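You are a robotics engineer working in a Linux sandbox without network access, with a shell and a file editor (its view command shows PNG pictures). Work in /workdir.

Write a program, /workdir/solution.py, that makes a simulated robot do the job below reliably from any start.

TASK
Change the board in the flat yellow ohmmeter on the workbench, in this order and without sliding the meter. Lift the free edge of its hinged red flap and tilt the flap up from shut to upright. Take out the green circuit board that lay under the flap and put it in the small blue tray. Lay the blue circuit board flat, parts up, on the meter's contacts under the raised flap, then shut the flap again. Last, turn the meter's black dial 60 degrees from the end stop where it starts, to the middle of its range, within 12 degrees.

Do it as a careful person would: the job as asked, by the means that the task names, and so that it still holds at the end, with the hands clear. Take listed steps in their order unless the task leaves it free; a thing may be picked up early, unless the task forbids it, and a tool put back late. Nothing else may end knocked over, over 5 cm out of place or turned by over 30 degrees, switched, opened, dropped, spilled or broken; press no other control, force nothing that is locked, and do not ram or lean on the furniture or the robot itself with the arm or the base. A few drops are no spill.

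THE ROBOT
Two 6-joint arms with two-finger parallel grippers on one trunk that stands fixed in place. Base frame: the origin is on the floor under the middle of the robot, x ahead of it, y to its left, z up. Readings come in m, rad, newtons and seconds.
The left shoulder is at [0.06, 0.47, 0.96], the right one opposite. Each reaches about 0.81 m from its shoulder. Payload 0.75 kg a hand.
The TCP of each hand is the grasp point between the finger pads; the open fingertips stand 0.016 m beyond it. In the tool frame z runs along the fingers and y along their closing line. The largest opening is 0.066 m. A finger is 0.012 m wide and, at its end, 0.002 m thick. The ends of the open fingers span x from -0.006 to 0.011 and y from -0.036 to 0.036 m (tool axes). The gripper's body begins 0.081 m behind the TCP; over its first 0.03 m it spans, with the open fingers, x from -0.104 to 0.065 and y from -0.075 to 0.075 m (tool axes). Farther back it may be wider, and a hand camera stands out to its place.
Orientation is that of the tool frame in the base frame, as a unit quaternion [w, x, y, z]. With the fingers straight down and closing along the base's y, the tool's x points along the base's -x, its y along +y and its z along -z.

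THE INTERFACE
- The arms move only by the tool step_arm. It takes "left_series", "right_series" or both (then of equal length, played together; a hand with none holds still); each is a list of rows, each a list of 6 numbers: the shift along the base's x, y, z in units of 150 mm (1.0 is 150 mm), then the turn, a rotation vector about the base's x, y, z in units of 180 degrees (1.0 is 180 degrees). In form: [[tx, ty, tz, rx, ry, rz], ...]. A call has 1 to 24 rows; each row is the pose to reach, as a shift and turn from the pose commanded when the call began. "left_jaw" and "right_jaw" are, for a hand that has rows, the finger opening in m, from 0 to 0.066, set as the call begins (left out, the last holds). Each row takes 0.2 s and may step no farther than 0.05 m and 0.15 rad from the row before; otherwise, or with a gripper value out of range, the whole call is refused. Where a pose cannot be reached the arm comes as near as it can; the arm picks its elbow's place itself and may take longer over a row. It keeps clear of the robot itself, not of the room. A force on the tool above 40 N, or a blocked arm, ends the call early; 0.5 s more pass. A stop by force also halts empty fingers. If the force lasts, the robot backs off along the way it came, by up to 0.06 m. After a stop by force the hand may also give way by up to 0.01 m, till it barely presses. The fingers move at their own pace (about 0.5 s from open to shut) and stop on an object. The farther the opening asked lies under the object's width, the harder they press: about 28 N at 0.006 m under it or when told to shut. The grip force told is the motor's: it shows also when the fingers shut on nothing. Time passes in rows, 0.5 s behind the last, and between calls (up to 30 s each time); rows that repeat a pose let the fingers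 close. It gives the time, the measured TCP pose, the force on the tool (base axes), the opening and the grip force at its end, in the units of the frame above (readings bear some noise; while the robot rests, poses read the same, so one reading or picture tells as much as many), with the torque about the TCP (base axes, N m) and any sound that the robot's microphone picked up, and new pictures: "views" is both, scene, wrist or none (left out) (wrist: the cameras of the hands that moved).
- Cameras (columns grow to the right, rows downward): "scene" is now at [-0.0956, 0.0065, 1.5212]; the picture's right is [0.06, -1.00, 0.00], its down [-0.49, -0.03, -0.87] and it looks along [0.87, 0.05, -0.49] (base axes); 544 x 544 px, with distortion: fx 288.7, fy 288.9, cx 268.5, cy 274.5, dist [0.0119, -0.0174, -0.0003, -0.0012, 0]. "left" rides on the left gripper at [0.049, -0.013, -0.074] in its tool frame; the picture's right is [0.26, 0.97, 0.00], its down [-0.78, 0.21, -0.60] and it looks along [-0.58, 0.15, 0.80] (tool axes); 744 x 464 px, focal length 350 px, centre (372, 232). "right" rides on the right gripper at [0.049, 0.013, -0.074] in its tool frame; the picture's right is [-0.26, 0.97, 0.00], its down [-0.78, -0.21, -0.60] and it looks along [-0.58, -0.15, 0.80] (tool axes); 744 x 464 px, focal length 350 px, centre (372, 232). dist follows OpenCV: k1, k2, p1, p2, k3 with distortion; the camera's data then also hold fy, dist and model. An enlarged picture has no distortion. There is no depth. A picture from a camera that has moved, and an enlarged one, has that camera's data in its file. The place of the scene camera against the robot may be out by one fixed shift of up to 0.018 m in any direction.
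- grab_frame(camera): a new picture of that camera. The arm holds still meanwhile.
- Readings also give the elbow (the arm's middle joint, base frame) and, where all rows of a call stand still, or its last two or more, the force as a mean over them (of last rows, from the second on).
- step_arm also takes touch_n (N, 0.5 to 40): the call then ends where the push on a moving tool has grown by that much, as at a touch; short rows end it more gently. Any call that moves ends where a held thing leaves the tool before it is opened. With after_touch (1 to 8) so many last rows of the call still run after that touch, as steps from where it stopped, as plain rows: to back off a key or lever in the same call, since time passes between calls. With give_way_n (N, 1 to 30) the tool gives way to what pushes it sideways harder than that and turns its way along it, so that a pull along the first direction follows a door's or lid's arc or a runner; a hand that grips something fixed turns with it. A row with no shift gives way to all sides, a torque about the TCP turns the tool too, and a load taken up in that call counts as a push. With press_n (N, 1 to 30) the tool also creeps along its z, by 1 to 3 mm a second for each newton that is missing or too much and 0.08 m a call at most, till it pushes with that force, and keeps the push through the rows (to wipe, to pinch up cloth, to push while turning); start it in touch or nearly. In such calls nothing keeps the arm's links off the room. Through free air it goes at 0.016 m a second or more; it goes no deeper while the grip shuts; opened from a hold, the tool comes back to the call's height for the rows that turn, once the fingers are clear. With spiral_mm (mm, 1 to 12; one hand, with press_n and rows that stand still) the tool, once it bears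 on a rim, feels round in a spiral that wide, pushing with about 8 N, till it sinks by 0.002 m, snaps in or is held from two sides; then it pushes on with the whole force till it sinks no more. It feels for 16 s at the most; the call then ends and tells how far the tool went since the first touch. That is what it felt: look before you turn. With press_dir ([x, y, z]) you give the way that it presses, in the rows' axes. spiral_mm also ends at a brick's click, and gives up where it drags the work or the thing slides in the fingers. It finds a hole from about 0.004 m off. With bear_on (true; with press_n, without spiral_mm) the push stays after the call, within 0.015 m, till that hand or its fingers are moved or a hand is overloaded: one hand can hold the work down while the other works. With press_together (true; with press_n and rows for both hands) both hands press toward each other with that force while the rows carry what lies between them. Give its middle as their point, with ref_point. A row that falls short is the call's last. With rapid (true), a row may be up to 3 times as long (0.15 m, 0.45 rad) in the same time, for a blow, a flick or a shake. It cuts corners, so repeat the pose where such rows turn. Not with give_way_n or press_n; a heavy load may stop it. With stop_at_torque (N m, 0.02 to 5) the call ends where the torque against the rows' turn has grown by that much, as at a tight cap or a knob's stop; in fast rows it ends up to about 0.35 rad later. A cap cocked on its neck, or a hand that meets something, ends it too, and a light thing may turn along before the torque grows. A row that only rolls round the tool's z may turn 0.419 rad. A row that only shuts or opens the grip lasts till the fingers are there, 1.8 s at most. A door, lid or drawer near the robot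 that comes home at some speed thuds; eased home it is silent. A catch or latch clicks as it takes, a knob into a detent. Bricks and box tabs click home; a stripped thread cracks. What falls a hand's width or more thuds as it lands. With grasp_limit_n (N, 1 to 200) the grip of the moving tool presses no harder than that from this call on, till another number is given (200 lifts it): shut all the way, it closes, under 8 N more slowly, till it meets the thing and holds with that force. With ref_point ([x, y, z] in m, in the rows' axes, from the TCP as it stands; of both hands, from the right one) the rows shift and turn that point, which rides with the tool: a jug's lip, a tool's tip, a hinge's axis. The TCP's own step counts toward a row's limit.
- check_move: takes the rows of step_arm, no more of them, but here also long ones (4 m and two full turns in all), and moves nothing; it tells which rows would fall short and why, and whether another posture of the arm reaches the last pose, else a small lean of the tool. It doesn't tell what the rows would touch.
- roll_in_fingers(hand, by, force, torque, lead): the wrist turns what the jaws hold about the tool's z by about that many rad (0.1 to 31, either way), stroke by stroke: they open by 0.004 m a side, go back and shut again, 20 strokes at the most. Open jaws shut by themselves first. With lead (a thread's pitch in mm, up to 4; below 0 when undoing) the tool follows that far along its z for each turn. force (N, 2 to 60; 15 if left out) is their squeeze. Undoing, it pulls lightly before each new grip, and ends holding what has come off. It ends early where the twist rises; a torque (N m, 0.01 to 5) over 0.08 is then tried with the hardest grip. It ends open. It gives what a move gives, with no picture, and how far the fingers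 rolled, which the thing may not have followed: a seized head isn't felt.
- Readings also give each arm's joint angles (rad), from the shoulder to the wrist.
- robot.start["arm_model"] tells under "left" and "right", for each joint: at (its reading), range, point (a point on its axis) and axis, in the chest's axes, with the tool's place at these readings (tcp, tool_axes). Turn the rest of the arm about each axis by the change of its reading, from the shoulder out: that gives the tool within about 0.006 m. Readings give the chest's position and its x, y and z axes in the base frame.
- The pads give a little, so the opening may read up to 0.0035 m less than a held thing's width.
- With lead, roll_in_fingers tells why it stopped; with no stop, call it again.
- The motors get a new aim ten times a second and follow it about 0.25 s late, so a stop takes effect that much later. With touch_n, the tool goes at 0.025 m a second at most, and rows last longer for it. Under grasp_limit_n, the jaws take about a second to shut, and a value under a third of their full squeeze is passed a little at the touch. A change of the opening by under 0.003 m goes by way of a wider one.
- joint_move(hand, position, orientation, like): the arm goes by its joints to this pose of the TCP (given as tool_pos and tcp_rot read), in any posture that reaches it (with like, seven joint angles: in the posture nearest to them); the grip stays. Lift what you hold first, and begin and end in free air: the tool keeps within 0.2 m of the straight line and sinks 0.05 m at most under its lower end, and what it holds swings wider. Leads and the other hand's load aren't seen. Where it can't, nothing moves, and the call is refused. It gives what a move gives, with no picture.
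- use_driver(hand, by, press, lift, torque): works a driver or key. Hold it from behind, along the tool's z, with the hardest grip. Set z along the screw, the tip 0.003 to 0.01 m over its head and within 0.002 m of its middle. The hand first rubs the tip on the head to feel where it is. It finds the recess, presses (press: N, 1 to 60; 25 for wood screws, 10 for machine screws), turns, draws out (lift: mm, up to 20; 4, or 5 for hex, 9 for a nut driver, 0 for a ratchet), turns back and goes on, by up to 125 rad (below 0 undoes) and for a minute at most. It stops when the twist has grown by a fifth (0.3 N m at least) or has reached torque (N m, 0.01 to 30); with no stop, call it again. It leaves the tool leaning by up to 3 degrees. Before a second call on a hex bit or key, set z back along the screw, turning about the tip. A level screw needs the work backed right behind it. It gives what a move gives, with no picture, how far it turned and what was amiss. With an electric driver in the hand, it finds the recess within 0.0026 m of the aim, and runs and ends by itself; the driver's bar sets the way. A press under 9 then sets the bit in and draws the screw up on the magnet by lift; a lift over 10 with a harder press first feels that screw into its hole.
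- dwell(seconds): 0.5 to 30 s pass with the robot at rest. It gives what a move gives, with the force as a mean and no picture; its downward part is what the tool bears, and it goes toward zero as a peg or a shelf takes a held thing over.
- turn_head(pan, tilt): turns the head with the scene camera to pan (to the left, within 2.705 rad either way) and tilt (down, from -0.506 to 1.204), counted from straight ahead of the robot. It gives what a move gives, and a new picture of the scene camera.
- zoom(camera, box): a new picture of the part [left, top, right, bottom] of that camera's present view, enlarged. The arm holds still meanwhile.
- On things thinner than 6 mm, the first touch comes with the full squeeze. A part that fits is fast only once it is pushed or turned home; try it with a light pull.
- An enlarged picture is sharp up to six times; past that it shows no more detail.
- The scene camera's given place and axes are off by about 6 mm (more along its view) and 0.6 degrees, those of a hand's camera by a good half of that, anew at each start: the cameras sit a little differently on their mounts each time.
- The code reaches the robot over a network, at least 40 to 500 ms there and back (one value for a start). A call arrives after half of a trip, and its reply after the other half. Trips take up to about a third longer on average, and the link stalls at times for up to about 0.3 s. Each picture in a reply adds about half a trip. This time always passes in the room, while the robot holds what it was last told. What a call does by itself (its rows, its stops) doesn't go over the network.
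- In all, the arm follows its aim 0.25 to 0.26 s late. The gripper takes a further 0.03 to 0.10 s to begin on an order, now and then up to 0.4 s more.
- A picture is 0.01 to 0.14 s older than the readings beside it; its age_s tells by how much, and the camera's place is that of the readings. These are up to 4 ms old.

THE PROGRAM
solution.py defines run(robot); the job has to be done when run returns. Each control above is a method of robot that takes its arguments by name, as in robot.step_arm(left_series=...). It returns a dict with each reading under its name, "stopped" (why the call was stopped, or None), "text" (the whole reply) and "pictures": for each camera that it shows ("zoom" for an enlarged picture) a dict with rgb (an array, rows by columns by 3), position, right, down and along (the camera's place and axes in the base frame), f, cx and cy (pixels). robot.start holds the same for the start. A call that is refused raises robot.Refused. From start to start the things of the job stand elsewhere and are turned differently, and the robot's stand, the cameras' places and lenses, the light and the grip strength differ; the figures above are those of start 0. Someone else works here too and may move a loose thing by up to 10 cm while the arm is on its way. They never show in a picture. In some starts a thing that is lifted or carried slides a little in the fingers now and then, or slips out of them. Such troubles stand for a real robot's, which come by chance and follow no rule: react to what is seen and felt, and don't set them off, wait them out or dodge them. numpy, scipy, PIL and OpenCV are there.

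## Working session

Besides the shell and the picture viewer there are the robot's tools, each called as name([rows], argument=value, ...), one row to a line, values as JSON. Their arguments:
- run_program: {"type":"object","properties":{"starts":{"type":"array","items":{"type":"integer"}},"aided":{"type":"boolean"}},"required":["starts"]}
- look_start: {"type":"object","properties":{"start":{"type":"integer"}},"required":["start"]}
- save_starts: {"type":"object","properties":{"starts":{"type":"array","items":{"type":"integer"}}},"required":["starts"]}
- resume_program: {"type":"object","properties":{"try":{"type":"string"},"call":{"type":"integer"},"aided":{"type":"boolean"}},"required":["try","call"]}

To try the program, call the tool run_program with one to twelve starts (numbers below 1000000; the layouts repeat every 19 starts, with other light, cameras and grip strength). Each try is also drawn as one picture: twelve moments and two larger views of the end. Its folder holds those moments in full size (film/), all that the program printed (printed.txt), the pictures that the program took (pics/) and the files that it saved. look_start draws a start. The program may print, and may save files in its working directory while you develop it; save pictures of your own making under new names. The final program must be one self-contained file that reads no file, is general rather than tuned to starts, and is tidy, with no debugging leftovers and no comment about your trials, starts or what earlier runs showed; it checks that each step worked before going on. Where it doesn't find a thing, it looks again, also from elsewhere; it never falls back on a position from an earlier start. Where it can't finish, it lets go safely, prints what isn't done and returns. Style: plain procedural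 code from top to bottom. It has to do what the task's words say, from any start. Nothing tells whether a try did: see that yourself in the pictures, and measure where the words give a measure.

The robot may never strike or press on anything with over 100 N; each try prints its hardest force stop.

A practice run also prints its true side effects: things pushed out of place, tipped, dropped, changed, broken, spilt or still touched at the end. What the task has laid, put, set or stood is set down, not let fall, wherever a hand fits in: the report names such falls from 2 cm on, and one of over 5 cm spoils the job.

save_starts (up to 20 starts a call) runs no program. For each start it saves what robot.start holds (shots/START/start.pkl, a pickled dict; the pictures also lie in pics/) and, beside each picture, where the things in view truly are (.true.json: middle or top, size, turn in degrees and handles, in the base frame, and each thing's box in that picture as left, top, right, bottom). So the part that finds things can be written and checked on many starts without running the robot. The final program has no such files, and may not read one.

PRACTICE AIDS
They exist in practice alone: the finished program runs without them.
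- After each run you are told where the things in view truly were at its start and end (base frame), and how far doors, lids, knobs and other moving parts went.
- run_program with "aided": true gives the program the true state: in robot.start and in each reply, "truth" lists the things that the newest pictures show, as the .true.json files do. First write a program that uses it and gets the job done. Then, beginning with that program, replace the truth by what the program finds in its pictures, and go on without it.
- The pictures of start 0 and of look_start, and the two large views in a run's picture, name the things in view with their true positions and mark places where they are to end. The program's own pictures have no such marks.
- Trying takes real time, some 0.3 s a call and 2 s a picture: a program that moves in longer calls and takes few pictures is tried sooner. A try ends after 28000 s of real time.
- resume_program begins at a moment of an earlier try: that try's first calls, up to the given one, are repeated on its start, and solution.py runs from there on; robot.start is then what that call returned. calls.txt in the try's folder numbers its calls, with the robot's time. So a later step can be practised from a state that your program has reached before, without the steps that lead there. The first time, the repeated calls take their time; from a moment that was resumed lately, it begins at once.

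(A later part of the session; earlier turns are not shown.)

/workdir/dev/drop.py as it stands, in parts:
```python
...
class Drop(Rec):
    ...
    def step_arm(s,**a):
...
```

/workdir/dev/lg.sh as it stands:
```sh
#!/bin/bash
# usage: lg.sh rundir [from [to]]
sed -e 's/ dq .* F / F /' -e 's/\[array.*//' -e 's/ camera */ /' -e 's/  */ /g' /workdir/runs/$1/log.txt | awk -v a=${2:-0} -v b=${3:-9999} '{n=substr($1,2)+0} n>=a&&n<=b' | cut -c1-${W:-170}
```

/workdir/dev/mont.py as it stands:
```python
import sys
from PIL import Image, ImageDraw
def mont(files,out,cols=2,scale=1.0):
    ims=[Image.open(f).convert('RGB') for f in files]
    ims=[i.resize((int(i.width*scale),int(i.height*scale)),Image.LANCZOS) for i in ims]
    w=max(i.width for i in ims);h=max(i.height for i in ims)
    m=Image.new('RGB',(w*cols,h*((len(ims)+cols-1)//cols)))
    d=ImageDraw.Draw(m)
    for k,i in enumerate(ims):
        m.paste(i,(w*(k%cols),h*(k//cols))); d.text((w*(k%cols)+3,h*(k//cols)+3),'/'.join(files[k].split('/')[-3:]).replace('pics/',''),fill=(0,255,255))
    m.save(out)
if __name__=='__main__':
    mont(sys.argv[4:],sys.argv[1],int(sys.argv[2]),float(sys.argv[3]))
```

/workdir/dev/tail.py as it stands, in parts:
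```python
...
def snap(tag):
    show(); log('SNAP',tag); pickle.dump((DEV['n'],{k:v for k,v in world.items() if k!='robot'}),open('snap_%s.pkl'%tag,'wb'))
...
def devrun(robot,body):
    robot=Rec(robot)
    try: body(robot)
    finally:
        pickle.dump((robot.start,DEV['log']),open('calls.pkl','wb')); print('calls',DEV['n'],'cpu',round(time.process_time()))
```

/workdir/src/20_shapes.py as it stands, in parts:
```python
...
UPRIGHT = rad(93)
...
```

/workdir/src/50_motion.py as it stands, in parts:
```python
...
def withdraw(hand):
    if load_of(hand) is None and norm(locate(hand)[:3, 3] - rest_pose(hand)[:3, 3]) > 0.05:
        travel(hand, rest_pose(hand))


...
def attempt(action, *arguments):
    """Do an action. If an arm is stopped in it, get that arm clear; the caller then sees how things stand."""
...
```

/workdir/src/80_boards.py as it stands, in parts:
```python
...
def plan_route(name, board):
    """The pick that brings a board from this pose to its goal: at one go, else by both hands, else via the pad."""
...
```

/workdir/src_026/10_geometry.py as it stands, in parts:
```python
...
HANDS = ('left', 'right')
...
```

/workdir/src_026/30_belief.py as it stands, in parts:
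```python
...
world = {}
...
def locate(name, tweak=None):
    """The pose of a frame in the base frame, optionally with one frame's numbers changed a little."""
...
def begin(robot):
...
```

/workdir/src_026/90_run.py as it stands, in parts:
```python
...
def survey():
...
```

```bash
cd /workdir && cat runs/026_start204/printed.txt; ls runs/026_start204/pics | grep png | tr '\n' ' '; echo; W=170 dev/lg.sh 027_start204 38 62
```

```text
Trouble: the green board is out of reach.
Trouble: the green board is out of reach.
Trouble: the green board is out of reach.
Not done: put the green board in the tray, lay the blue board on the contacts, shut the flap, turn the dial, confirm the result.
000_left.png 000_right.png 000_scene.png 001_scene.png 004_scene.png 005_zoom.png 006_scene.png 007_zoom.png 008_scene.png 009_zoom.png 010_zoom.png 011_scene.png 012_zoom.png 015_left.png 019_right.png 020_zoom.png 024_right.png 026_right.png 036_zoom.png 040_right.png 043_right.png 048_right.png 051_right.png 054_right.png 055_left.png 057_left.png 063_left.png 070_zoom.png 071_zoom.png 075_scene.png 076_zoom.png 077_zoom.png 078_zoom.png 079_zoom.png 081_zoom.png 082_zoom.png 083_scene.png 084_zoom.png 085_zoom.png 086_zoom.png 087_zoom.png 089_zoom.png 090_zoom.png 091_scene.png 092_zoom.png 093_zoom.png 094_zoom.png 
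[38] sight meter right share 0.78 surprise 1.2 [0.2 3.3 0.9 0.4 0.4 0.5]
[38] sight green right share 0.68 surprise 1.0 [-22.6 -4.5 11.8 0.3 1.7 0.7]
[39] move right at [596.1 -42.1 888.4] miss [-0.4 -0.6 -4.5] F [-18.2, -16.0, -1.1] open 0.0066
[40] sight meter right share 0.52 surprise 1.3 [-1.6 -3. 9.9 0.6 0.2 0. ]
[40] sight green right share 0.69 surprise 1.3 [31.3 16. 16.1 0.2 -1.4 -0.6]
[41] move left at [551.9 39.3 920.7] miss [ 1.6 -0.9 0.6] F [-17.3, 11.9, 2.2] open 0.0658
[42] sight meter right share 0.61 surprise 1.4 [ 4.8 2.9 2.6 -1.9 0.9 0.4]
[42] sight green right share 0.67 surprise 0.1 [ 1.1 -3. 0.5 0.1 -0.1 -0.1]
[43] sight left left share 0.80 surprise 0.4 [ 1.4 -0.8 -0.5 0. -0. -0.1]
[43] sight green left share 0.81 surprise 0.6 [ 2.7 -4.5 -7.2 0.4 0.1 1.8]
[43] sight meter left share 0.77 surprise 1.5 [0.1 2. 6.7 1. 0.3 0.1]
[43] doubt left ('green',) 0.8909122104206875
[44] move left at [560.6 17. 894.4] miss [-0.3 0.9 -1. ] F [-18.5, 13.6, 3.3] open 0.0658
[45] sight left left share 0.80 surprise 0.2 [ 0.9 -0.1 -0.2 0. 0. 0. ]
[45] sight green left share 0.80 surprise 1.2 [ 1.1 -1.8 -2.5 0.2 -0.5 1. ]
[45] sight meter left share 0.81 surprise 1.3 [-0.8 2.4 1.1 0.2 0.1 -0.6]
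[45] doubt left ('green',) 0.6458634220998524
[46] move left at [566.2 -0.3 876.4] miss [-2.3 0.9 -1.3] F [-19.0, 14.8, 2.8] open 0.0658
[49] move right at [567.7 -66.8 935.5] miss [-0.5 -1. 1.7] F [19.3, 17.2, -0.9] open 0.0215
[49] state green left
[50] sight meter left share 0.70 surprise 0.4 [-0.3 -1.1 0.3 -0. 0.1 -0.2]
[50] sight green left share 0.74 surprise 1.8 [-4.5 6.8 13.4 -3.7 -0.1 1.2]
[52] move left at [578.8 93.3 849.6] miss [-1.7 -0.9 -3.4] F [2.1, -2.4, 4.8] open 0.0491
[53] sight meter left share 0.79 surprise 0.4 [ 4.2 0.8 3.9 1.1 1.7 -1. ]
[53] sight green left share 0.81 surprise 0.8 [ -0.1 6.3 -12.8 -1.4 -0. 0.2]
[54] sight tray left share 0.77 surprise 0.7 [-1.1 1.6 5.9 0.3 0.8 -0.7]
[54] sight meter left share 0.79 surprise 0.6 [ 1.3 0.1 -0.5 0. 0.2 -0.3]
[54] doubt left ('tray',) 0.8380081796539093
[55] move left at [580.3 93. 834.5] miss [-0.4 -1.2 -0.8] F [-4.8, 5.1, 4.6] open 0.0491
[56] move left at [581.4 93.2 830.7] miss [ 0.7 -1. 2.4] F [-9.4, 8.5, 5.4] open 0.0491
[58] move left at [547.9 91.7 861.7] miss [ 0.7 0.2 -3.7] F [14.3, -15.2, -7.5] open 0.0561
[59] sight tray left share 0.83 surprise 0.7 [-1.6 -2.7 1.8 -0. -0.3 -0.5]
[59] sight green left share 0.68 surprise 2.1 [-4.1 11.5 20.1 5.1 -0.9 1. ]
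[59] sight meter left share 0.79 surprise 0.8 [-0.6 -0.1 5.4 0.9 0.1 0.4]
[59] doubt left ('tray', 'green') 0.7435019629648086
[59] meter@bench [607 -81 801] y0 t0 tray@bench [595 96 800] y93 t0 green@tray [606 96 804] y4 t0 blue@bench [ 651 -238 801] y179 t0
[59] SNAP step2
[59] state blue bench
[60] move left at [ 282.6 477.4 1118.3] miss [-1.8 -2.8 1.8] F [10.6, -1.8, 7.4] open 0.0658
[61] move right at [ 600.1 -236.7 863.5] miss [-0.4 -0.3 -0.7] F [-16.7, -10.0, 2.4] open 0.0655
[62] sight right right share 0.87 surprise 0.8 [-1.1 -0. -0.4 -0.1 -0.1 0.2]
[62] sight blue right share 0.86 surprise 0.8 [ 1.2 -6.6 5.8 -1. -0.2 -1.2]
[62] sight meter right share 0.00 surprise 0.0 [0. 0. 0. 0. 0. 0.]
[62] doubt right ('blue',) 0.9431025031147737
```

View /workdir/runs/026_start204/film.png

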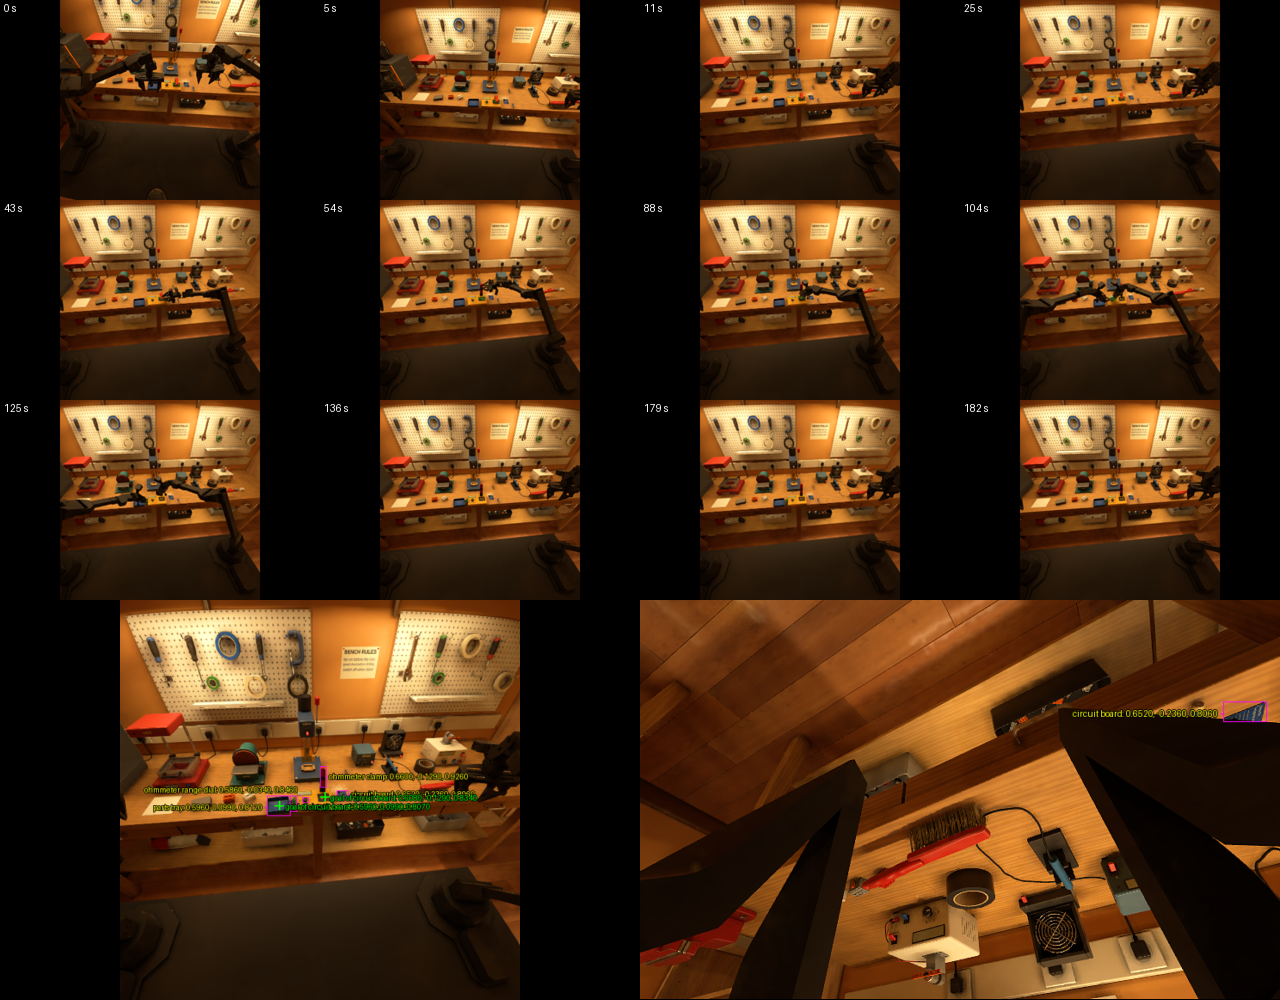

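```bash
cd /workdir && P=runs/026_start204/pics; python3 dev/mont.py /tmp/m1.png 2 1.0 $P/070_zoom.png $P/076_zoom.png $P/077_zoom.png $P/090_zoom.png; cat src/40_vision.py
```

```text
# ---------------------------------------------------------------- fitting outlines to pictures

EDGE_WEIGHT = {'red': 1.0, 'green': 1.0, 'blue': 1.0, 'dark': 1.0, 'black': 0.6, 'yellow': 0.3, 'shade': 0.3}
KEY_COLOUR = {'meter': 'red', 'tray': 'blue', 'green': 'green', 'blue': 'blue'}
GOOD_FIT = 0.6
FAIR_FIT = 0.5


def soft_step(x):
    return 1 / (1 + np.exp(-np.clip(x, -30, 30)))


def project(picture, points):
    """Pixels of points given in the camera's frame."""
    depth = np.maximum(points[..., 2], 1e-3)
    x, y = points[..., 0] / depth, points[..., 1] / depth
    if picture.get('dist') is not None:
        k1, k2, p1, p2, k3 = picture['dist']
        r = np.minimum(x * x + y * y, 2.5)
        s = 1 + r * (k1 + r * (k2 + r * k3))
        x, y = x * s + 2 * p1 * x * y + p2 * (r + 2 * x * x), y * s + p1 * (r + 2 * y * y) + 2 * p2 * x * y
    return np.stack([picture['cx'] - 0.5 + picture['f'] * x,
                     picture['cy'] - 0.5 + picture.get('fy', picture['f']) * y], -1)


def sample(image, pixels):
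    grid = pixels.reshape(len(pixels), -1, 2).astype(np.float32)
    values = cv2.remap(image, grid[..., 0], grid[..., 1], cv2.INTER_LINEAR, borderMode=cv2.BORDER_REPLICATE)
    return values.reshape(pixels.shape[:-1] + image.shape[2:])


def prepare(picture, camera):
    """A picture with its colour maps and with a mask of what the camera's own fingers leave free."""
    smooth = cv2.GaussianBlur(picture['rgb'].astype(np.float32), (0, 0), 0.7)
    r, g, b = np.log(smooth + 8).transpose(2, 0, 1)
    light = np.maximum.reduce(cv2.split(smooth))
    light /= np.percentile(light[::4, ::4], 85)
    maps = {'red': soft_step((r - g - 0.6 * (g - b) - 0.4) / 0.07) * soft_step((light - 0.2) / 0.04),
            'green': soft_step((g - r + 0.15) / 0.08) * soft_step((g - b - 0.25) / 0.1),
            'blue': soft_step((b - r + 0.55) / 0.15) * soft_step((b - g + 0.25) / 0.08),
            'black': np.clip(-np.log(light + 0.02), 0, 1.6),
            'yellow': soft_step((g - b - 1.2) / 0.1) * soft_step((0.8 - r + g) / 0.1)}
    maps['dark'] = maps['shade'] = np.maximum(maps['blue'], 0.75 * soft_step((0.36 - light) / 0.07))
    inside = np.zeros(light.shape, np.float32)
    inside[3:-3, 3:-3] = 1
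    view = {**picture, 'camera': camera + ' camera', 'smooth': smooth, 'maps': maps, 'inside': inside}
    fingers = np.zeros(light.shape, np.uint8)
    if camera in HANDS:
        T = inv(locate(view['camera'])) @ locate(camera)
        for piece in pieces_of(camera)[:4]:
            pixels = np.clip(project(view, apply(T, piece['points'])), -5000, 5000)
            cv2.fillConvexPoly(fingers, cv2.convexHull(pixels.astype(np.int32)), 1)
    view['free'] = inside * (1 - cv2.dilate(fingers, np.ones((11, 11))))
    return view


def ray_entry(piece, eye, points):
    """Where the rays from the eye through the points enter a piece: 0 at the eye, 1 at the point, inf if never."""
    normals = piece['planes'][:, :3]
    rate = (points - eye) @ normals.T
    t = -(normals @ eye + piece['planes'][:, 3]) / np.where(np.abs(rate) < 1e-12, 1e-12, rate)
    enter, leave = np.where(rate < 0, t, 0).max(1), np.where(rate >= 0, t, np.inf).min(1)
    return np.where(enter < leave, enter, np.inf)


def bystanders(name, view):
    """The pieces of the other things and of the arms, in the frame of the named thing."""
    others = [other for other in THINGS + HANDS if other != name and (other in HANDS or known(other))
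              and other + ' camera' != view['camera']]
    back = inv(locate(name))
    pieces = [moved_part(piece, back @ locate(other))
              for other in others for piece in (TRAY_WALLS if other == 'tray' else pieces_of(other))]
    for hand in HANDS if view['camera'] == 'scene camera' else ():
        straight_wrist = tool_pose(hand, np.r_[joint_readings(hand)[:3], 0, 0, 0])
        pieces.append(moved_part(FOREARM_SHAPE, back @ backed_off(straight_wrist, HAND_LENGTH)))
    return pieces


def rim(view, piece, T, spacing):
    """Points spaced round the outline of one piece, in its own frame, and their outward directions in the picture."""
    seen = apply(T, piece['points'])
    pixels = project(view, seen)
    a = cv2.convexHull(pixels.astype(np.float32), returnPoints=False)[:, 0]
    b = np.roll(a, -1)
    sides = pixels[b] - pixels[a]
    lengths = norm(sides, axis=1) + 1e-9
    ends = np.r_[0, np.cumsum(lengths)]
    along = np.arange(spacing / 2, ends[-1], max(spacing, ends[-1] / 200))
    k = np.searchsorted(ends, along) - 1
    t = (along - ends[k]) / lengths[k]
    t = t * seen[a[k], 2] / (t * seen[a[k], 2] + (1 - t) * seen[b[k], 2])
    points = piece['points'][a[k]] * (1 - t[:, None]) + piece['points'][b[k]] * t[:, None]
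    return points, np.c_[sides[k, 1], -sides[k, 0]] / lengths[k, None]


def outline(view, pieces, others, T, spacing):
    """The points of the pieces' outlines that should show as edges, with their outward directions and colours."""
    eye = inv(T)[:3, 3]
    size = np.array(view['free'].shape[::-1])
    spans = [(other, project(view, apply(T, other['points']))) for other in pieces + others]
    found = [(np.zeros((0, 3)), np.zeros((0, 2)), np.zeros(0, str))]
    for piece in pieces:
        if piece['colour'] is None or apply(T, piece['points'])[:, 2].min() < 0.008:
            continue
        points, normals = rim(view, piece, T, spacing)
        pixels = project(view, apply(T, points))
        depth = apply(T, points)[:, 2]
        margin = np.c_[normals, np.zeros(len(points))] * (2 * depth[:, None] / view['f']) @ T[:3, :3]
        keep = ((pixels > -60) & (pixels < size + 60)).all(1)
        for other, span in spans:
            near = keep & ((pixels > span.min(0) - 3) & (pixels < span.max(0) + 3)).all(1)
            if other is piece or not near.any():
                continue
            clear = ray_entry(other, eye, (points - margin)[near]) > 1 - 0.0008 / depth[near]
            beside = ray_entry(other, eye, (points + margin)[near])
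            if other['colour'] == piece['colour'] or other['name'] == 'finger':
                clear &= np.isinf(beside)
            elif other['name'] != 'body':
                clear &= beside > 1 - 0.004 / depth[near]
            if piece['name'] == 'plate' and other['colour'] == 'black':
                clear &= np.isinf(beside) | (points[near, 2] > 0.0008)
            keep[near] = clear
        colours = np.where((piece['name'] == 'tray') & (points[:, 2] < 0.012), 'shade', piece['colour'])
        found.append((points[keep], normals[keep], colours[keep]))
    return [np.concatenate(column) for column in zip(*found)]


def pixel_rates(view, T, points):
    """How the pixels of points change with a small turn and shift of their frame: an n x 2 x 6 array."""
    pixels = project(view, apply(T, points))
    rates = np.stack([project(view, apply(T, points + 1e-5 * axis)) - pixels for axis in np.eye(3)], -1) / 1e-5
    return np.concatenate([np.cross(points[:, None], rates), rates], -1)


def edge_score(view, free, pixels, normals, colours, shifts, width):
    """For each shift in the picture, how well the colours end within a width of an outline."""
    score = np.zeros(len(shifts))
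    for colour in set(colours):
        at = pixels[colours == colour][:, None] + shifts
        out = width * normals[colours == colour][:, None]
        drop = sample(view['maps'][colour], at - out) - sample(view['maps'][colour], at + out)
        score += EDGE_WEIGHT[colour] * (np.maximum(drop, 0) * sample(free, at)).sum(0)
    return score


def rough_fit(view, free, pieces, others, T, prior, farthest=140):
    """The best of the poses that the prior allows, to a few pixels: its score and its step from T."""
    points, normals, colours = outline(view, pieces, others, T, 6)
    if len(points) < 8:
        return 0.0, np.zeros(6)
    points, normals, colours = [column[::len(points) // 150 + 1] for column in (points, normals, colours)]
    rates = pixel_rates(view, T, points)
    slide = rates.mean(0)
    slide_spread = slide @ prior @ slide.T
    to_step = prior @ slide.T @ inv(slide_spread)
    root = (np.eye(6) - to_step @ slide) @ np.linalg.cholesky(prior)
    _, sizes, modes = np.linalg.svd((rates @ root).reshape(-1, 6) / np.sqrt(len(points)), full_matrices=False)
    levels = [np.linspace(-2.4, 2.4, min(2 * int(size / 1.5) + 3, most))[1:-1] if size > 1.5 else [0]
              for size, most in zip(sizes, (9, 7, 5))]
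    reach = np.clip(3 * np.sqrt(np.diag(slide_spread)), 6, farthest)
    pitch = max(3, reach.max() / 20)
    shifts = pitch * np.array(list(itertools.product(*[range(-n, n + 1) for n in (reach / pitch).astype(int)])))
    likely = np.exp(-0.02 * ((shifts @ inv(slide_spread + 9 * np.eye(2))) * shifts).sum(1))
    best = (0.0, np.zeros(6))
    for mix in itertools.product(*levels):
        step = root @ modes[:3].T @ mix
        pixels = project(view, apply(T @ small_pose(step), points))
        score = edge_score(view, free, pixels, normals, colours, shifts, 0.8 * pitch) * likely
        if score.max() > best[0]:
            best = (score.max(), step + to_step @ shifts[score.argmax()])
    return best


def nearest_edges(view, free, pixels, normals, colours, reach):
    """How far out from each outline point its colour ends, and whether it does so within reach."""
    offsets = np.arange(-reach - 2, reach + 2.1, 0.5)
    lines = pixels[:, None] + normals[:, None] * offsets[:, None]
    share = np.zeros(lines.shape[:2])
    for colour in set(colours):
        share[colours == colour] = sample(view['maps'][colour], lines[colours == colour])
    shade = sample(view['smooth'], lines)
    drop = share[:, :-8] - share[:, 8:]
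    contrast = norm(shade[:, 3:-5] - shade[:, 5:-3], axis=2)
    offsets = offsets[4:-4]
    nearness = np.exp(-0.5 * (offsets / reach) ** 2)
    merit = np.maximum(drop, 0) * np.sqrt(contrast) * nearness * sample(free, lines[:, 4:-4])
    best = merit.argmax(1)
    found = (drop[np.arange(len(best)), best] > 0.25) & (best > 0) & (best < len(offsets) - 1)
    weight = np.where(np.abs(offsets - offsets[best][:, None]) <= 1.6, contrast, 0)
    weight = np.maximum(weight - 0.5 * weight.max(1, keepdims=True), 0) + 1e-9
    return (weight * offsets).sum(1) / weight.sum(1), found


def fine_fit(view, free, pieces, others, T, prior, step):
    """Pull the outline onto the edges: the share of it that fits, the step from T, and that step's information."""
    for reach in (10, 7, 5, 4, 3, 3):
        points, normals, colours = outline(view, pieces, others, T @ small_pose(step), 4)
        pixels = project(view, apply(T @ small_pose(step), points))
        shown = sample(free, pixels) > 0.5 if len(points) else np.zeros(0, bool)
        if shown.sum() < 20:
            return 0.0, step, None
        points, normals, colours, pixels = points[shown], normals[shown], colours[shown], pixels[shown]
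        offset, found = nearest_edges(view, free, pixels, normals, colours, reach)
        edges = pixels + normals * offset[:, None]
        trust = np.array([EDGE_WEIGHT[colour] for colour in colours])
        for _ in range(3):
            now = T @ small_pose(step)
            miss = ((edges - project(view, apply(now, points))) * normals).sum(1)
            rates = (pixel_rates(view, now, points) * normals[..., None]).sum(1)
            weight = found / (1 + (miss / (0.35 * reach)) ** 2) ** 2 / (0.25 * reach) ** 2 * min(1, 40 / len(points))
            information = rates.T @ (rates * weight[:, None])
            step = step + np.linalg.solve(information + inv(prior), rates.T @ (weight * miss) - inv(prior) @ step)
    return (trust * found * (np.abs(miss) < 1.3)).sum() / (trust.sum() + 5), step, information


def full_fit(view, free, pieces, others, T, prior):
    """Fit roughly, then finely. Round a poor fit the search goes on for as long as that improves it."""
    scene = (view, free, pieces, others)
    best = fine_fit(*scene, T, prior, rough_fit(*scene, T, prior)[1])
    for _ in range(4):
        if not 0 < best[0] < 0.75:
            break
        onward = rough_fit(*scene, T @ small_pose(best[1]), prior / 2, 20)[1]
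        again = fine_fit(*scene, T, prior, pose_step(small_pose(best[1]) @ small_pose(onward)))
        if again[0] < best[0] + 0.02:
            break
        best = again
    return best


def expectation(name, view):
    """A thing's expected pose in a camera's frame, with its Jacobian and covariance."""
    T, jacobian = relative(view['camera'], name)
    slack = np.diag(np.square([0.003] * 3 + [0.0003] * 3))
    return T, jacobian, jacobian @ world['covariance'] @ jacobian.T + slack


def chip_contrast(view, T):
    """How much less coloured a board is where its black chip should be than in the opposite corner."""
    def tint(points):
        r, g, b = np.log(sample(view['smooth'], project(view, apply(T, points))) + 8).T
        return np.percentile(np.maximum(g, b) - r, 75)

    return tint(CHIP_TOP * (-1, -1, 1)) - tint(CHIP_TOP)


def match(name, view):
    """Fit a thing, or the camera's own fingers, where expected: the share that fits, and what is to be learnt."""
    T, jacobian, prior = expectation(name, view)
    if name in HANDS:
        share, step, information = full_fit(view, view['inside'], pieces_of(name)[:4], [], T, prior)
    else:
        share, step, information = full_fit(view, view['free'], pieces_of(name), bystanders(name, view), T, prior)
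    surprise = np.sqrt(step @ inv(prior) @ step)
    trace('sight', name, view, T @ small_pose(step), share, surprise, step)
    back_to_front = name in BOARDS and chip_contrast(view, T @ small_pose(step)) < -0.4
    return 0.0 if surprise > 7 or back_to_front else share, (jacobian, prior, step, information)


def sight(name, view, needed=FAIR_FIT):
    """Whether a thing shows where expected. If it does, the picture improves what is known."""
    share, lesson = match(name, view)
    if share >= needed:
        correct(*lesson)
    return share >= needed


def mostly_in(view, name):
    corners = apply(inv(locate(view['camera'])) @ locate(name), SHAPES[name][0]['points'])
    return sample(view['inside'], project(view, corners)).mean() > 0.6


def discover(name, view, parent, guesses, spread, needed=GOOD_FIT):
    """Try a thing at each of these poses. If it fits near one, it is known to be there from then on."""
    remembered = dict(world['parent']), dict(world['pose']), world['covariance'].copy()
    tries = []
    for guess in guesses:
        attach(name, parent, guess, spread)
        T, _, prior = expectation(name, view)
        fit = (view, view['free'], pieces_of(name), bystanders(name, view), T, prior)
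        tries.append((*rough_fit(*fit, 6 + 0.012 * view['f'] / T[2, 3]), guess, fit))
    tries.sort(key=lambda entry: -entry[0])
    fits = [(*fine_fit(*fit, step)[:2], guess) for _, step, guess, fit in tries[:4 + len(tries) // 20]]
    share, step, guess = max(fits, key=lambda entry: entry[0])
    if parent == 'bench':
        contrast = chip_contrast(view, inv(locate(view['camera'])) @ guess @ small_pose(step)) if name in BOARDS else 1
        guess = guess @ pose(rot_z(step[2] + np.pi * (contrast < 0)), (step[3], step[4], 0))
        share *= abs(contrast) > 0.2
        spread = spread + ANYWHERE
    attach(name, parent, guess, spread)
    if share >= needed and (parent in HANDS or mostly_in(view, name)) and sight(name, view, needed):
        return True
    world['parent'], world['pose'], world['covariance'] = remembered
    return False


def beyond_edge(name, place):
    """How far a place lies outside the edge of the meter or the tray, seen from above; below zero inside it."""
    if not known(name):
        return np.inf
    outside = np.abs(apply(inv(locate(name)), place)[:2]) - HALF_SIZE[name]
    return norm(np.maximum(outside, 0)) + min(outside.max(), 0)


def support_level(place):
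    """How high over the bench a board would lie flat at this place."""
    if beyond_edge('meter', place) < 0:
        return PAD[2]
    return TRAY_FLOOR[2] if beyond_edge('tray', place) < 0 else 0.0


def by_an_edge(place):
    """Whether a board with its middle at this place would have to rest on an edge."""
    return 0 < beyond_edge('meter', place) < 0.015 or abs(beyond_edge('tray', place)) < 0.015


def key_point(name):
    """The middle of the patch of colour by which a thing is told, in its own frame."""
    if name == 'meter':
        return apply(flap_pose(world['flap']), (-0.053, 0, 0.002))
    return (0.012 if name == 'tray' else 0.002) * UP


def could_lie_at(name, place):
    """Whether a thing can be at this place: near the meter, within reach, and not mistaken for another blue thing."""
    if known('meter') and (np.abs(apply(inv(locate('meter')), place)[:2] - (0.04, 0)) > (0.19, 0.48)).any():
        return False
    if name == 'tray' and known(name) and norm(place - locate(name)[:3, 3]) > 0.16:
        return False
    if name == 'blue' and support_level(place) == TRAY_FLOOR[2]:
        return False
    return min(norm(place - SHOULDER[hand]) for hand in HANDS) < 0.9


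def blob_places(name, view, rise=0.0):
    """Where a thing's key point would be for each patch of its colour, the largest patch first."""
    mask = view['maps'][KEY_COLOUR[name]] * view['free'] > (0.9 if name == 'meter' else 0.5)
    _, _, stats, centres = cv2.connectedComponentsWithStats(mask.astype(np.uint8))
    camera = locate(view['camera'])
    places = []
    for i in 1 + np.argsort(-stats[1:, cv2.CC_STAT_AREA]):
        ray = camera[:3, :3] @ np.r_[(centres[i] + 0.5 - (view['cx'], view['cy'])) / view['f'], 1]
        height = locate('bench')[2, 3] + key_point(name)[2] + rise - camera[2, 3]
        for level in (PAD[2], TRAY_FLOOR[2], 0.0) if name in BOARDS else (0.0,):
            depth = (height + level) / min(ray[2], -1e-3)
            place = camera[:3, 3] + depth * ray
            if support_level(place) == level:
                break
        area = stats[i, cv2.CC_STAT_AREA] * (depth / view['f']) ** 2
        if 3e-4 < area < 0.016 and could_lie_at(name, place):
            places.append(place)
    return places


def spot(name, view, thorough=False):
    """Find a thing anywhere in a picture; if thorough, also a board that leans or a thing that is partly hidden."""
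    leaning = thorough and name in BOARDS
    variants = [np.eye(4)]
    if leaning:
        variants += [small_pose(np.r_[rad(lean) * axis, 0, 0, 0])
                     for axis in np.eye(3)[:2] for lean in (-40, -20, 20, 40)]
    elif thorough:
        variants = [pose(position=(x, y, 0)) for x in (-0.02, 0, 0.02) for y in (-0.02, 0, 0.02)]
    for place in blob_places(name, view, 0.015 * leaning)[:3 if thorough else 5]:
        if name in BOARDS and not leaning and by_an_edge(place):
            continue
        guesses = [pose(rot_z(yaw), place - rot_z(yaw) @ key_point(name)) @ variant
                   for yaw in rad(np.arange(0, 180 if name == 'tray' else 360, 20)) for variant in variants]
        raised = name in BOARDS and support_level(place) > 0
        if discover(name, view, 'bench', guesses, LEANING if leaning else PROPPED if raised else LYING):
            return True
    return False


def trace(*a):
    pass
```

View /tmp/m1.png

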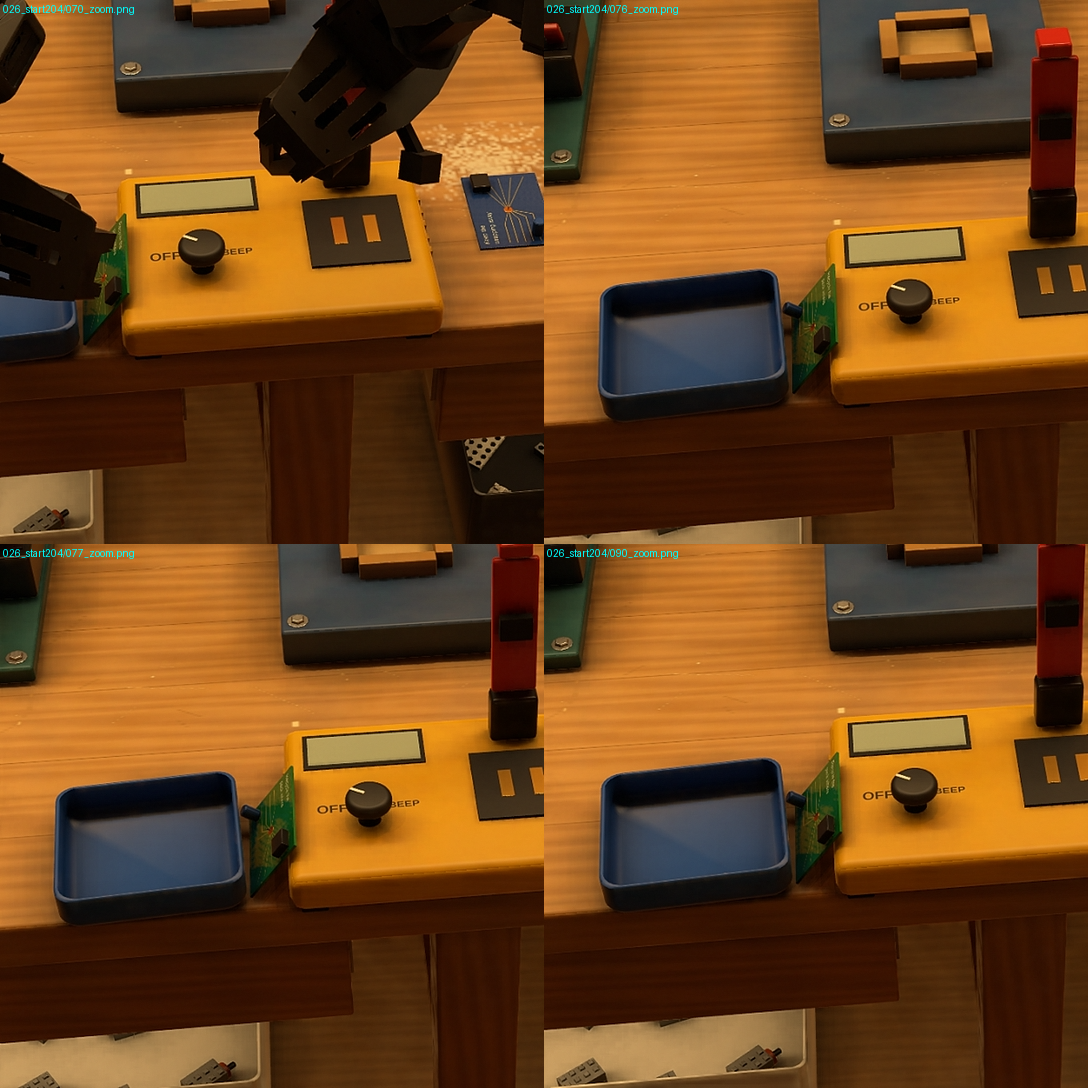

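```bash
cd /workdir && cat > solution.py <<'E'
def run(robot):
    print(robot.start['text'])
    print(robot.step_arm(left_series=[[0]*6], views='wrist')['text'][:300])
E
```

```text
(no output)
```

resume_program(try="026_start204", call=51)

```text
start 204: the program ran to its end; ended at 121 s after 1 calls; force stops 0; side effects: none; picture: runs/028_start204/film.png
truly, at the start (base frame, m): ohmmeter clamp middle [0.6, -0.129, 0.871], turned to -0.0 degrees (shut 0.0, open 100.0); circuit board middle [0.608, -0.129, 0.84], turned 90.0 degrees; parts tray middle [0.596, 0.098, 0.812], turned 93.0 degrees; circuit board middle [0.652, -0.236, 0.806], turned 0.0 degrees; ohmmeter contacts top [0.608, -0.129, 0.834], turned -90.0 degrees; ohmmeter range dial middle [0.586, -0.034, 0.846], turned to -0.0 degrees (shut 0.0, open 120.0); battery middle [0.59, -0.299, 0.807], turned 180.0 degrees; ohmmeter middle [0.608, -0.079, 0.833], turned -90.0 degrees
truly, at the end (base frame, m): ohmmeter clamp middle [0.659, -0.129, 0.926], turned to 92.3 degrees (shut 0.0, open 100.0); circuit board middle [0.59, 0.005, 0.838], turned 154.0 degrees; parts tray middle [0.596, 0.098, 0.812], turned 93.0 degrees; circuit board middle [0.652, -0.236, 0.806], turned 0.0 degrees; ohmmeter contacts top [0.608, -0.129, 0.834], turned -90.0 degrees; ohmmeter range dial middle [0.586, -0.034, 0.846], turned to 0.0 degrees (shut 0.0, open 120.0); ohmmeter middle [0.608, -0.079, 0.833], turned -90.0 degrees; battery middle [0.59, -0.299, 0.807], turned 180.0 degrees; printed bracket middle [0.67, 0.25, 0.819], turned 130.0 degrees; pillar drill chuck guard middle [0.827, -0.074, 0.966], turned to 0.0 degrees (shut 0.0, open 120.0); pillar drill switch middle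 [0.825, -0.07, 1.07], turned to -0.0 degrees (shut 0.0, open 50.0); pillar drill chuck middle [0.87, -0.07, 0.957], turned to 0.0 degrees (shut 0.0, open 360.0); pillar drill quill middle [0.87, -0.07, 1.038], slid to -0.0 (shut 0.0, open 0.06); printed bracket middle [0.67, 0.35, 0.819], turned 100.0 degrees; disc sander switch middle [0.875, 0.202, 0.86], turned to -0.0 degrees (shut 0.0, open 50.0); solder wire dispenser middle [0.848, -0.3, 0.806], turned -90.0 degrees
truly, parts that move: ohmmeter clamp turns from 0 (shut) to 100 (open) degrees: -0 at the start, -0 to 92.3 on the way, 92.3 at the end; ohmmeter range dial turns from 0 (shut) to 120 (open) degrees: -0 at the start, -0 to -0 on the way, 0 at the end; pillar drill chuck guard turns from 0 (shut) to 120 (open) degrees: 0 at the start, 0 to 0 on the way, 0 at the end; pillar drill chuck turns from 0 (shut) to 360 (open) degrees: 0 at the start, 0 to 0 on the way, 0 at the end; pillar drill quill slides from 0 (shut) to 60 (open) mm: -0 at the start, -0 to -0 on the way, -0 at the end; disc sander switch turns from 0 (shut) to 50 (open) degrees: -0 at the start, -0 to -0 on the way, -0 at the end; workshop bench second drawer slides from 0 (shut) to 330 (open) mm: 0 at the start, 0 to 0 on the way, 0 at the end; pillar drill feed lever turns from 0 (shut) to 90 (open) degrees: -0 at the start, -0 to -0 on the way, -0 at the end
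clock: 120.1
left_tool_pos: [0.5677, 0.0257, 0.8805]
left_tcp_rot: [0.394, 0.283, 0.868, -0.109]
left_contact_force: [-11.8, 10.6, 2.0]
left_moment: [0.27, 0.16, 0.09]
left_opening: 0.0001
left_grasp_force: 18.5
left_joint angles: [0.756, 0.773, 0.0, 1.208, -0.375, 0.351, 0.422]
left_elbow: [0.245, 0.2993, 1.1334]
right_tool_pos: [0.5747, -0.086, 0.9335]
right_tcp_rot: [0.288, -0.382, 0.867, 0.138]
right_contact_force: [-0.2, -1.2, -0.3]
right_moment: [-0.04, 0.18, 0.09]
right_opening: 0.0218
right_grasp_force: 0.0
right_joint angles: [0.592, 0.667, 0.0, 1.127, 0.241, 0.731, -0.367]
right_elbow: [0.253, -0.341, 1.1581]
left joints allow a turn about the tool's z of: [3.491, -2.618]
chest position: [-0.0002, 0.0, 0.9601]
chest axes: [[1.0, 0.0, 0.0], [0.0, 1.0, 0.0], [0.0, 0.0, 1.0]]
head pan, tilt: [-0.105, 0.766]
stopped in row 11 (left hand): the held thing left the tool; the commanded pose is now the measured one
clock: 120.9
left_tool_pos: [0.5679, 0.0254, 0.8808]
left_tcp_rot: [0.393, 0.281, 0.868, -0.113]
left_contact_force: [-10.3, 8.9, 2.4]
left_mean force: [-11.41, 10.12, 1.8]
left_moment: [0.27, 0.21, 0.14]
left_opening: 0.0001
left_grasp_force: 18.4
left_joint angles: [0.754, 0.773, 0.0, 1.206, -0.36
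```

```bash
cd /workdir && python3 dev/final.py >/dev/null; cat dev/tail.py; echo ------; cat dev/full.py; echo -----; cat dev/e4.py; echo -----; cat dev/drop.py; echo ----; cat dev/lib.py; echo ----; cat dev/replay.py; echo ----; cat dev/build.py
```

```text
# ================= dev only
import pickle, time, os
np.set_printoptions(precision=1,suppress=True,linewidth=170)
DEV={'n':0,'log':[],'k':0}
def overlay(name,view,T):
    im=view['rgb'][...,::-1].copy()
    P=outline(view,pieces_of(name)[:4] if name in HANDS else pieces_of(name),[] if name in HANDS else bystanders(name,view),T,3)[0]
    if len(P):
      for u in project(view,apply(T,P)):
        if abs(u).max()<5000: cv2.circle(im,(int(round(u[0])),int(round(u[1]))),0,(255,255,0),-1)
    return im
LOGF=[]
def log(*a):
    if not LOGF: LOGF.append(open('log.txt','w'))
    print('[%d]'%DEV['n'],*a,file=LOGF[0],flush=True)
def trace(kind,*a):
    if kind=='sight':
        name,view,T,share,surprise,step=a
        log('  sight %-6s %-13s share %.2f surprise %.1f'%(name,view['camera'],share,surprise),step*1000)
        if name not in HANDS: cv2.imwrite('o%03d_%s_%s.jpg'%(DEV['n'],name,view['camera'][0]),overlay(name,view,T))
    elif kind=='move':
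        hand,q=a; r=world['reply']
        log('move',hand,'at',locate(hand)[:3,3]*1000,'miss',(tool_pose(hand,joint_readings(hand))[:3,3]-tool_pose(hand,q)[:3,3])*1000,'dq',(joint_readings(hand)-q)*1000,'F',r[hand+'_contact_force'],'open',r[hand+'_opening'])
    elif kind=='stop': log('STOP',a[0],a[1]['stopped'],a[1]['text'][:300]); print('STOP',DEV['n'],a[1]['stopped'])
    elif kind=='flap': log('  flap share %.2f angle %.1f'%(a[1],np.degrees(a[2])))
    elif kind=='dial': log('  dial max %.0f med %.0f conc %.2f angle %.1f'%(a[1].max(),np.median(a[1]),abs(a[2]),np.degrees(np.angle(a[2]))))
    elif kind=='done': snap('step%d'%a[0])
    else: log(kind,*a)
class Rec:
    def __init__(s,r): s.r=r; s.start=r.start; s.Refused=r.Refused
    def __getattr__(s,k):
        def f(**a):
            o=getattr(s.r,k)(**a); DEV['n']+=1; DEV['log'].append((k,a,o))
            for l in o['text'].split('\n'):
                if any(w in l for w in('sound','left the','slip','itself','short')): log('TEXT',l)
            return o
        return f
def show():
    log(*['%s@%s %s y%d t%d'%(n,world['parent'][n],np.round(locate(n)[:3,3]*1000).astype(int),np.degrees(bearing(locate(n)[:3,0])),np.degrees(np.arccos(min(1,locate(n)[2,2])))) for n in THINGS if known(n)])
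def snap(tag):
    show(); log('SNAP',tag); pickle.dump((DEV['n'],{k:v for k,v in world.items() if k!='robot'}),open('snap_%s.pkl'%tag,'wb'))
def restore(robot,path):
    DEV['n'],w=pickle.load(open(path,'rb')); world.clear(); world.update(w); world['robot']=robot
def devrun(robot,body):
    robot=Rec(robot)
    try: body(robot)
    finally:
        pickle.dump((robot.start,DEV['log']),open('calls.pkl','wb')); print('calls',DEV['n'],'cpu',round(time.process_time()))
------
body=run
def run(robot): devrun(robot,body)
-----
def body(robot):
    restore(robot,'/workdir/cases/r116.pkl')
    move_board('green'); show(); move_board('blue'); set_flap(0.0,SHUT); set_dial(0); check_all(); print('finished')
def run(robot): devrun(robot,body)
-----
# dev only: lets a held board go in mid-carry, to exercise the recovery
import zlib
class Drop(Rec):
    def __init__(s,r):
        Rec.__init__(s,r)
        rng=np.random.default_rng(zlib.crc32(r.start['pictures']['scene']['rgb'].tobytes()))
        s.left={n:int(rng.integers(4,45)) for n in BOARDS}; print('drop after rows',s.left)
    def step_arm(s,**a):
        call=Rec.__getattr__(s,'step_arm')
        hand='left' if 'left_series' in a else 'right'; rows=a[hand+'_series']; name=load_of(hand)
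        if name is None or hand+'_jaw' in a or 'views' in a or s.left[name]<0: return call(**a)
        if len(rows)<=s.left[name]:
            s.left[name]-=len(rows); return call(**a)
        k=max(1,s.left[name]); s.left[name]=-1
        call(**{**a,hand+'_series':rows[:k]})
        o=call(**{hand+'_series':[[0]*6]*4,hand+'_jaw':min(0.066,opening_mm(hand)*MM+0.012)})
        o=dict(call(**{hand+'_series':[[0]*6]*5,hand+'_jaw':0}))
        note(o); log('DROP',name,hand,locate(name)[:3,3]*1000); print('DROP',DEV['n'],name,hand,np.round(locate(name)[:3,3]*1000))
        o['stopped']='dropped'; return o
body=run
def run(robot):
    robot=Drop(robot)
    try: body(robot)
    finally:
        pickle.dump((robot.start,DEV['log']),open('calls.pkl','wb')); print('calls',DEV['n'],'cpu',round(time.process_time()))
----
import glob,pickle,time,sys
for f in sorted(glob.glob('/workdir/src/*.py')): exec(compile(open(f).read(),f,'exec'),globals())
np.set_printoptions(precision=1,suppress=True,linewidth=170)
IMS=[]
def overlay(name,view,T,scale=1):
    im=cv2.resize(view['rgb'],None,fx=scale,fy=scale,interpolation=cv2.INTER_CUBIC)[...,::-1].copy()
    P=outline(view,pieces_of(name)[:4] if name in HANDS else pieces_of(name),[] if name in HANDS else bystanders(name,view),T,3)[0]
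    if len(P):
      for u in (project(view,apply(T,P))+.5)*scale-.5:
        if abs(u).max()<5000: cv2.circle(im,(int(round(u[0])),int(round(u[1]))),0 if scale<2 else 1,(255,255,0),-1)
    return im
def trace(kind,name,view,T,share,surprise,step):
    print('  %-6s %-13s share %.2f surprise %.1f'%(name,view['camera'],share,surprise),step*1000)
    im=overlay(name,view,T); cv2.putText(im,'%d %s %.2f'%(len(IMS),name,share),(3,14),0,0.5,(255,255,255),1); IMS.append(im)
def sheet(idx,cols=3,scale=0.7,out='/tmp/a.png'):
    ims=[]
    for i in idx:
        c=np.zeros((464,744,3),np.uint8); im=IMS[i]
        if im.shape[0]>464: im=cv2.resize(im,(464,464),interpolation=cv2.INTER_AREA)
        c[:im.shape[0],:im.shape[1]]=im; ims.append(cv2.resize(c,None,fx=scale,fy=scale,interpolation=cv2.INTER_AREA))
    while len(ims)%cols: ims.append(ims[0]*0)
    cv2.imwrite(out,np.vstack([np.hstack(ims[j:j+cols]) for j in range(0,len(ims),cols)]))
class Obj: pass
----
"""Replays a recorded try offline: the same program, fed the recorded replies."""
import sys,pickle,glob,os
def load(run,src=None):
    d=glob.glob('/workdir/runs/%s*'%run)[0]; g={'__name__':'x'}
    exec(compile(open(src or d+'/solution.py').read(),'solution.py','exec'),g)
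    start,L=pickle.load(open(d+'/calls.pkl','rb'))
    class Done(BaseException): pass
    class R:
        Refused=type('Refused',(Exception,),{})
        def __init__(s,stop): s.start=start; s.i=0; s.stop=stop
        def __getattr__(s,k):
            def f(**a):
                if s.i>=len(L) or g['DEV']['n']>=s.stop: raise Done()
                kk,aa,o=L[s.i]; s.i+=1; assert kk==k,(s.i,kk,k); return o
            return f
    def go(stop):
        os.makedirs('/tmp/rp',exist_ok=True); os.chdir('/tmp/rp')
        try: g['body'](g.get('Drop',g['Rec'])(R(stop)))
        except Done: pass
        os.chdir('/workdir')
    return g,go,L
----
import sys,glob
src=''.join(open(f).read() for f in sorted(glob.glob('/workdir/src/*.py')))
for f in sys.argv[1:]: src+='\n\n'+open(f).read()
open('/workdir/solution.py','w').write(src.rstrip('\n')+'\n')
```

```bash
cd /workdir && cat > dev/e5.py <<'E'
def body(robot):
    pics={c:robot.grab_frame(camera=c)['pictures'][c] for c in ('scene','left','right')}
    robot.start={**robot.start,'pictures':pics}
    begin(robot); world['flap']=UPRIGHT; world['flap shut']=False
    survey(); snap('a')
    world['lost'].add('green'); attempt(find_lost); snap('b')
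    for hand in HANDS: withdraw(hand)
    t=time.process_time(); print(plan_route('green',locate('green')),time.process_time()-t)
def run(robot): devrun(robot,body)
E
python3 dev/build.py dev/tail.py dev/e5.py
```

```text
(no output)
```

resume_program(try="026_start204", call=58)

```text
start 204: the program ran to its end; ended at 174 s after 23 calls; force stops 0; side effects: none; picture: runs/029_start204/film.png
truly, at the start (base frame, m): ohmmeter clamp middle [0.6, -0.129, 0.871], turned to -0.0 degrees (shut 0.0, open 100.0); circuit board middle [0.608, -0.129, 0.84], turned 90.0 degrees; parts tray middle [0.596, 0.098, 0.812], turned 93.0 degrees; circuit board middle [0.652, -0.236, 0.806], turned 0.0 degrees; ohmmeter contacts top [0.608, -0.129, 0.834], turned -90.0 degrees; ohmmeter range dial middle [0.586, -0.034, 0.846], turned to -0.0 degrees (shut 0.0, open 120.0); battery middle [0.59, -0.299, 0.807], turned 180.0 degrees; ohmmeter middle [0.608, -0.079, 0.833], turned -90.0 degrees
truly, at the end (base frame, m): ohmmeter clamp middle [0.659, -0.129, 0.926], turned to 92.3 degrees (shut 0.0, open 100.0); circuit board middle [0.59, 0.005, 0.838], turned 154.0 degrees; parts tray middle [0.596, 0.098, 0.812], turned 93.0 degrees; circuit board middle [0.652, -0.236, 0.806], turned 0.0 degrees; ohmmeter contacts top [0.608, -0.129, 0.834], turned -90.0 degrees; ohmmeter range dial middle [0.586, -0.034, 0.846], turned to 0.0 degrees (shut 0.0, open 120.0)
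truly, parts that move: ohmmeter clamp turns from 0 (shut) to 100 (open) degrees: -0 at the start, -0 to 92.3 on the way, 92.3 at the end; ohmmeter range dial turns from 0 (shut) to 120 (open) degrees: -0 at the start, -0 to -0 on the way, 0 at the end; pillar drill chuck guard turns from 0 (shut) to 120 (open) degrees: 0 at the start, 0 to 0 on the way, 0 at the end; pillar drill chuck turns from 0 (shut) to 360 (open) degrees: 0 at the start, 0 to 0 on the way, 0 at the end; pillar drill quill slides from 0 (shut) to 60 (open) mm: -0 at the start, -0 to -0 on the way, -0 at the end; disc sander switch turns from 0 (shut) to 50 (open) degrees: -0 at the start, -0 to -0 on the way, -0 at the end; workshop bench second drawer slides from 0 (shut) to 330 (open) mm: 0 at the start, 0 to 0 on the way, 0 at the end; pillar drill feed lever turns from 0 (shut) to 90 (open) degrees: -0 at the start, -0 to -0 on the way, -0 at the end
(np.float64(1.0377976854764226), ('left', array([[-0.7,  0.1,  0.8,  0. ],
       [ 0.1,  1. , -0.1,  0. ],
       [-0.8,  0. , -0.7,  0. ],
       [ 0. ,  0. ,  0. ,  1. ]]))) 0.7998978400000016
calls 23 cpu 14
```

```bash
cd /workdir && cat > solution.py <<'E'
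def run(robot):
    print(robot.start['text'][:700])
    r=robot.zoom(camera='scene',box=[230,220,330,320])
    r=robot.step_arm(left_series=[[0]*6], views='wrist')
    print([t for t in r['truth'] if 'board' in str(t)])
    r=robot.dwell(seconds=6); print(r['text'][:300], r['stopped'])
E
```

```text
(no output)
```

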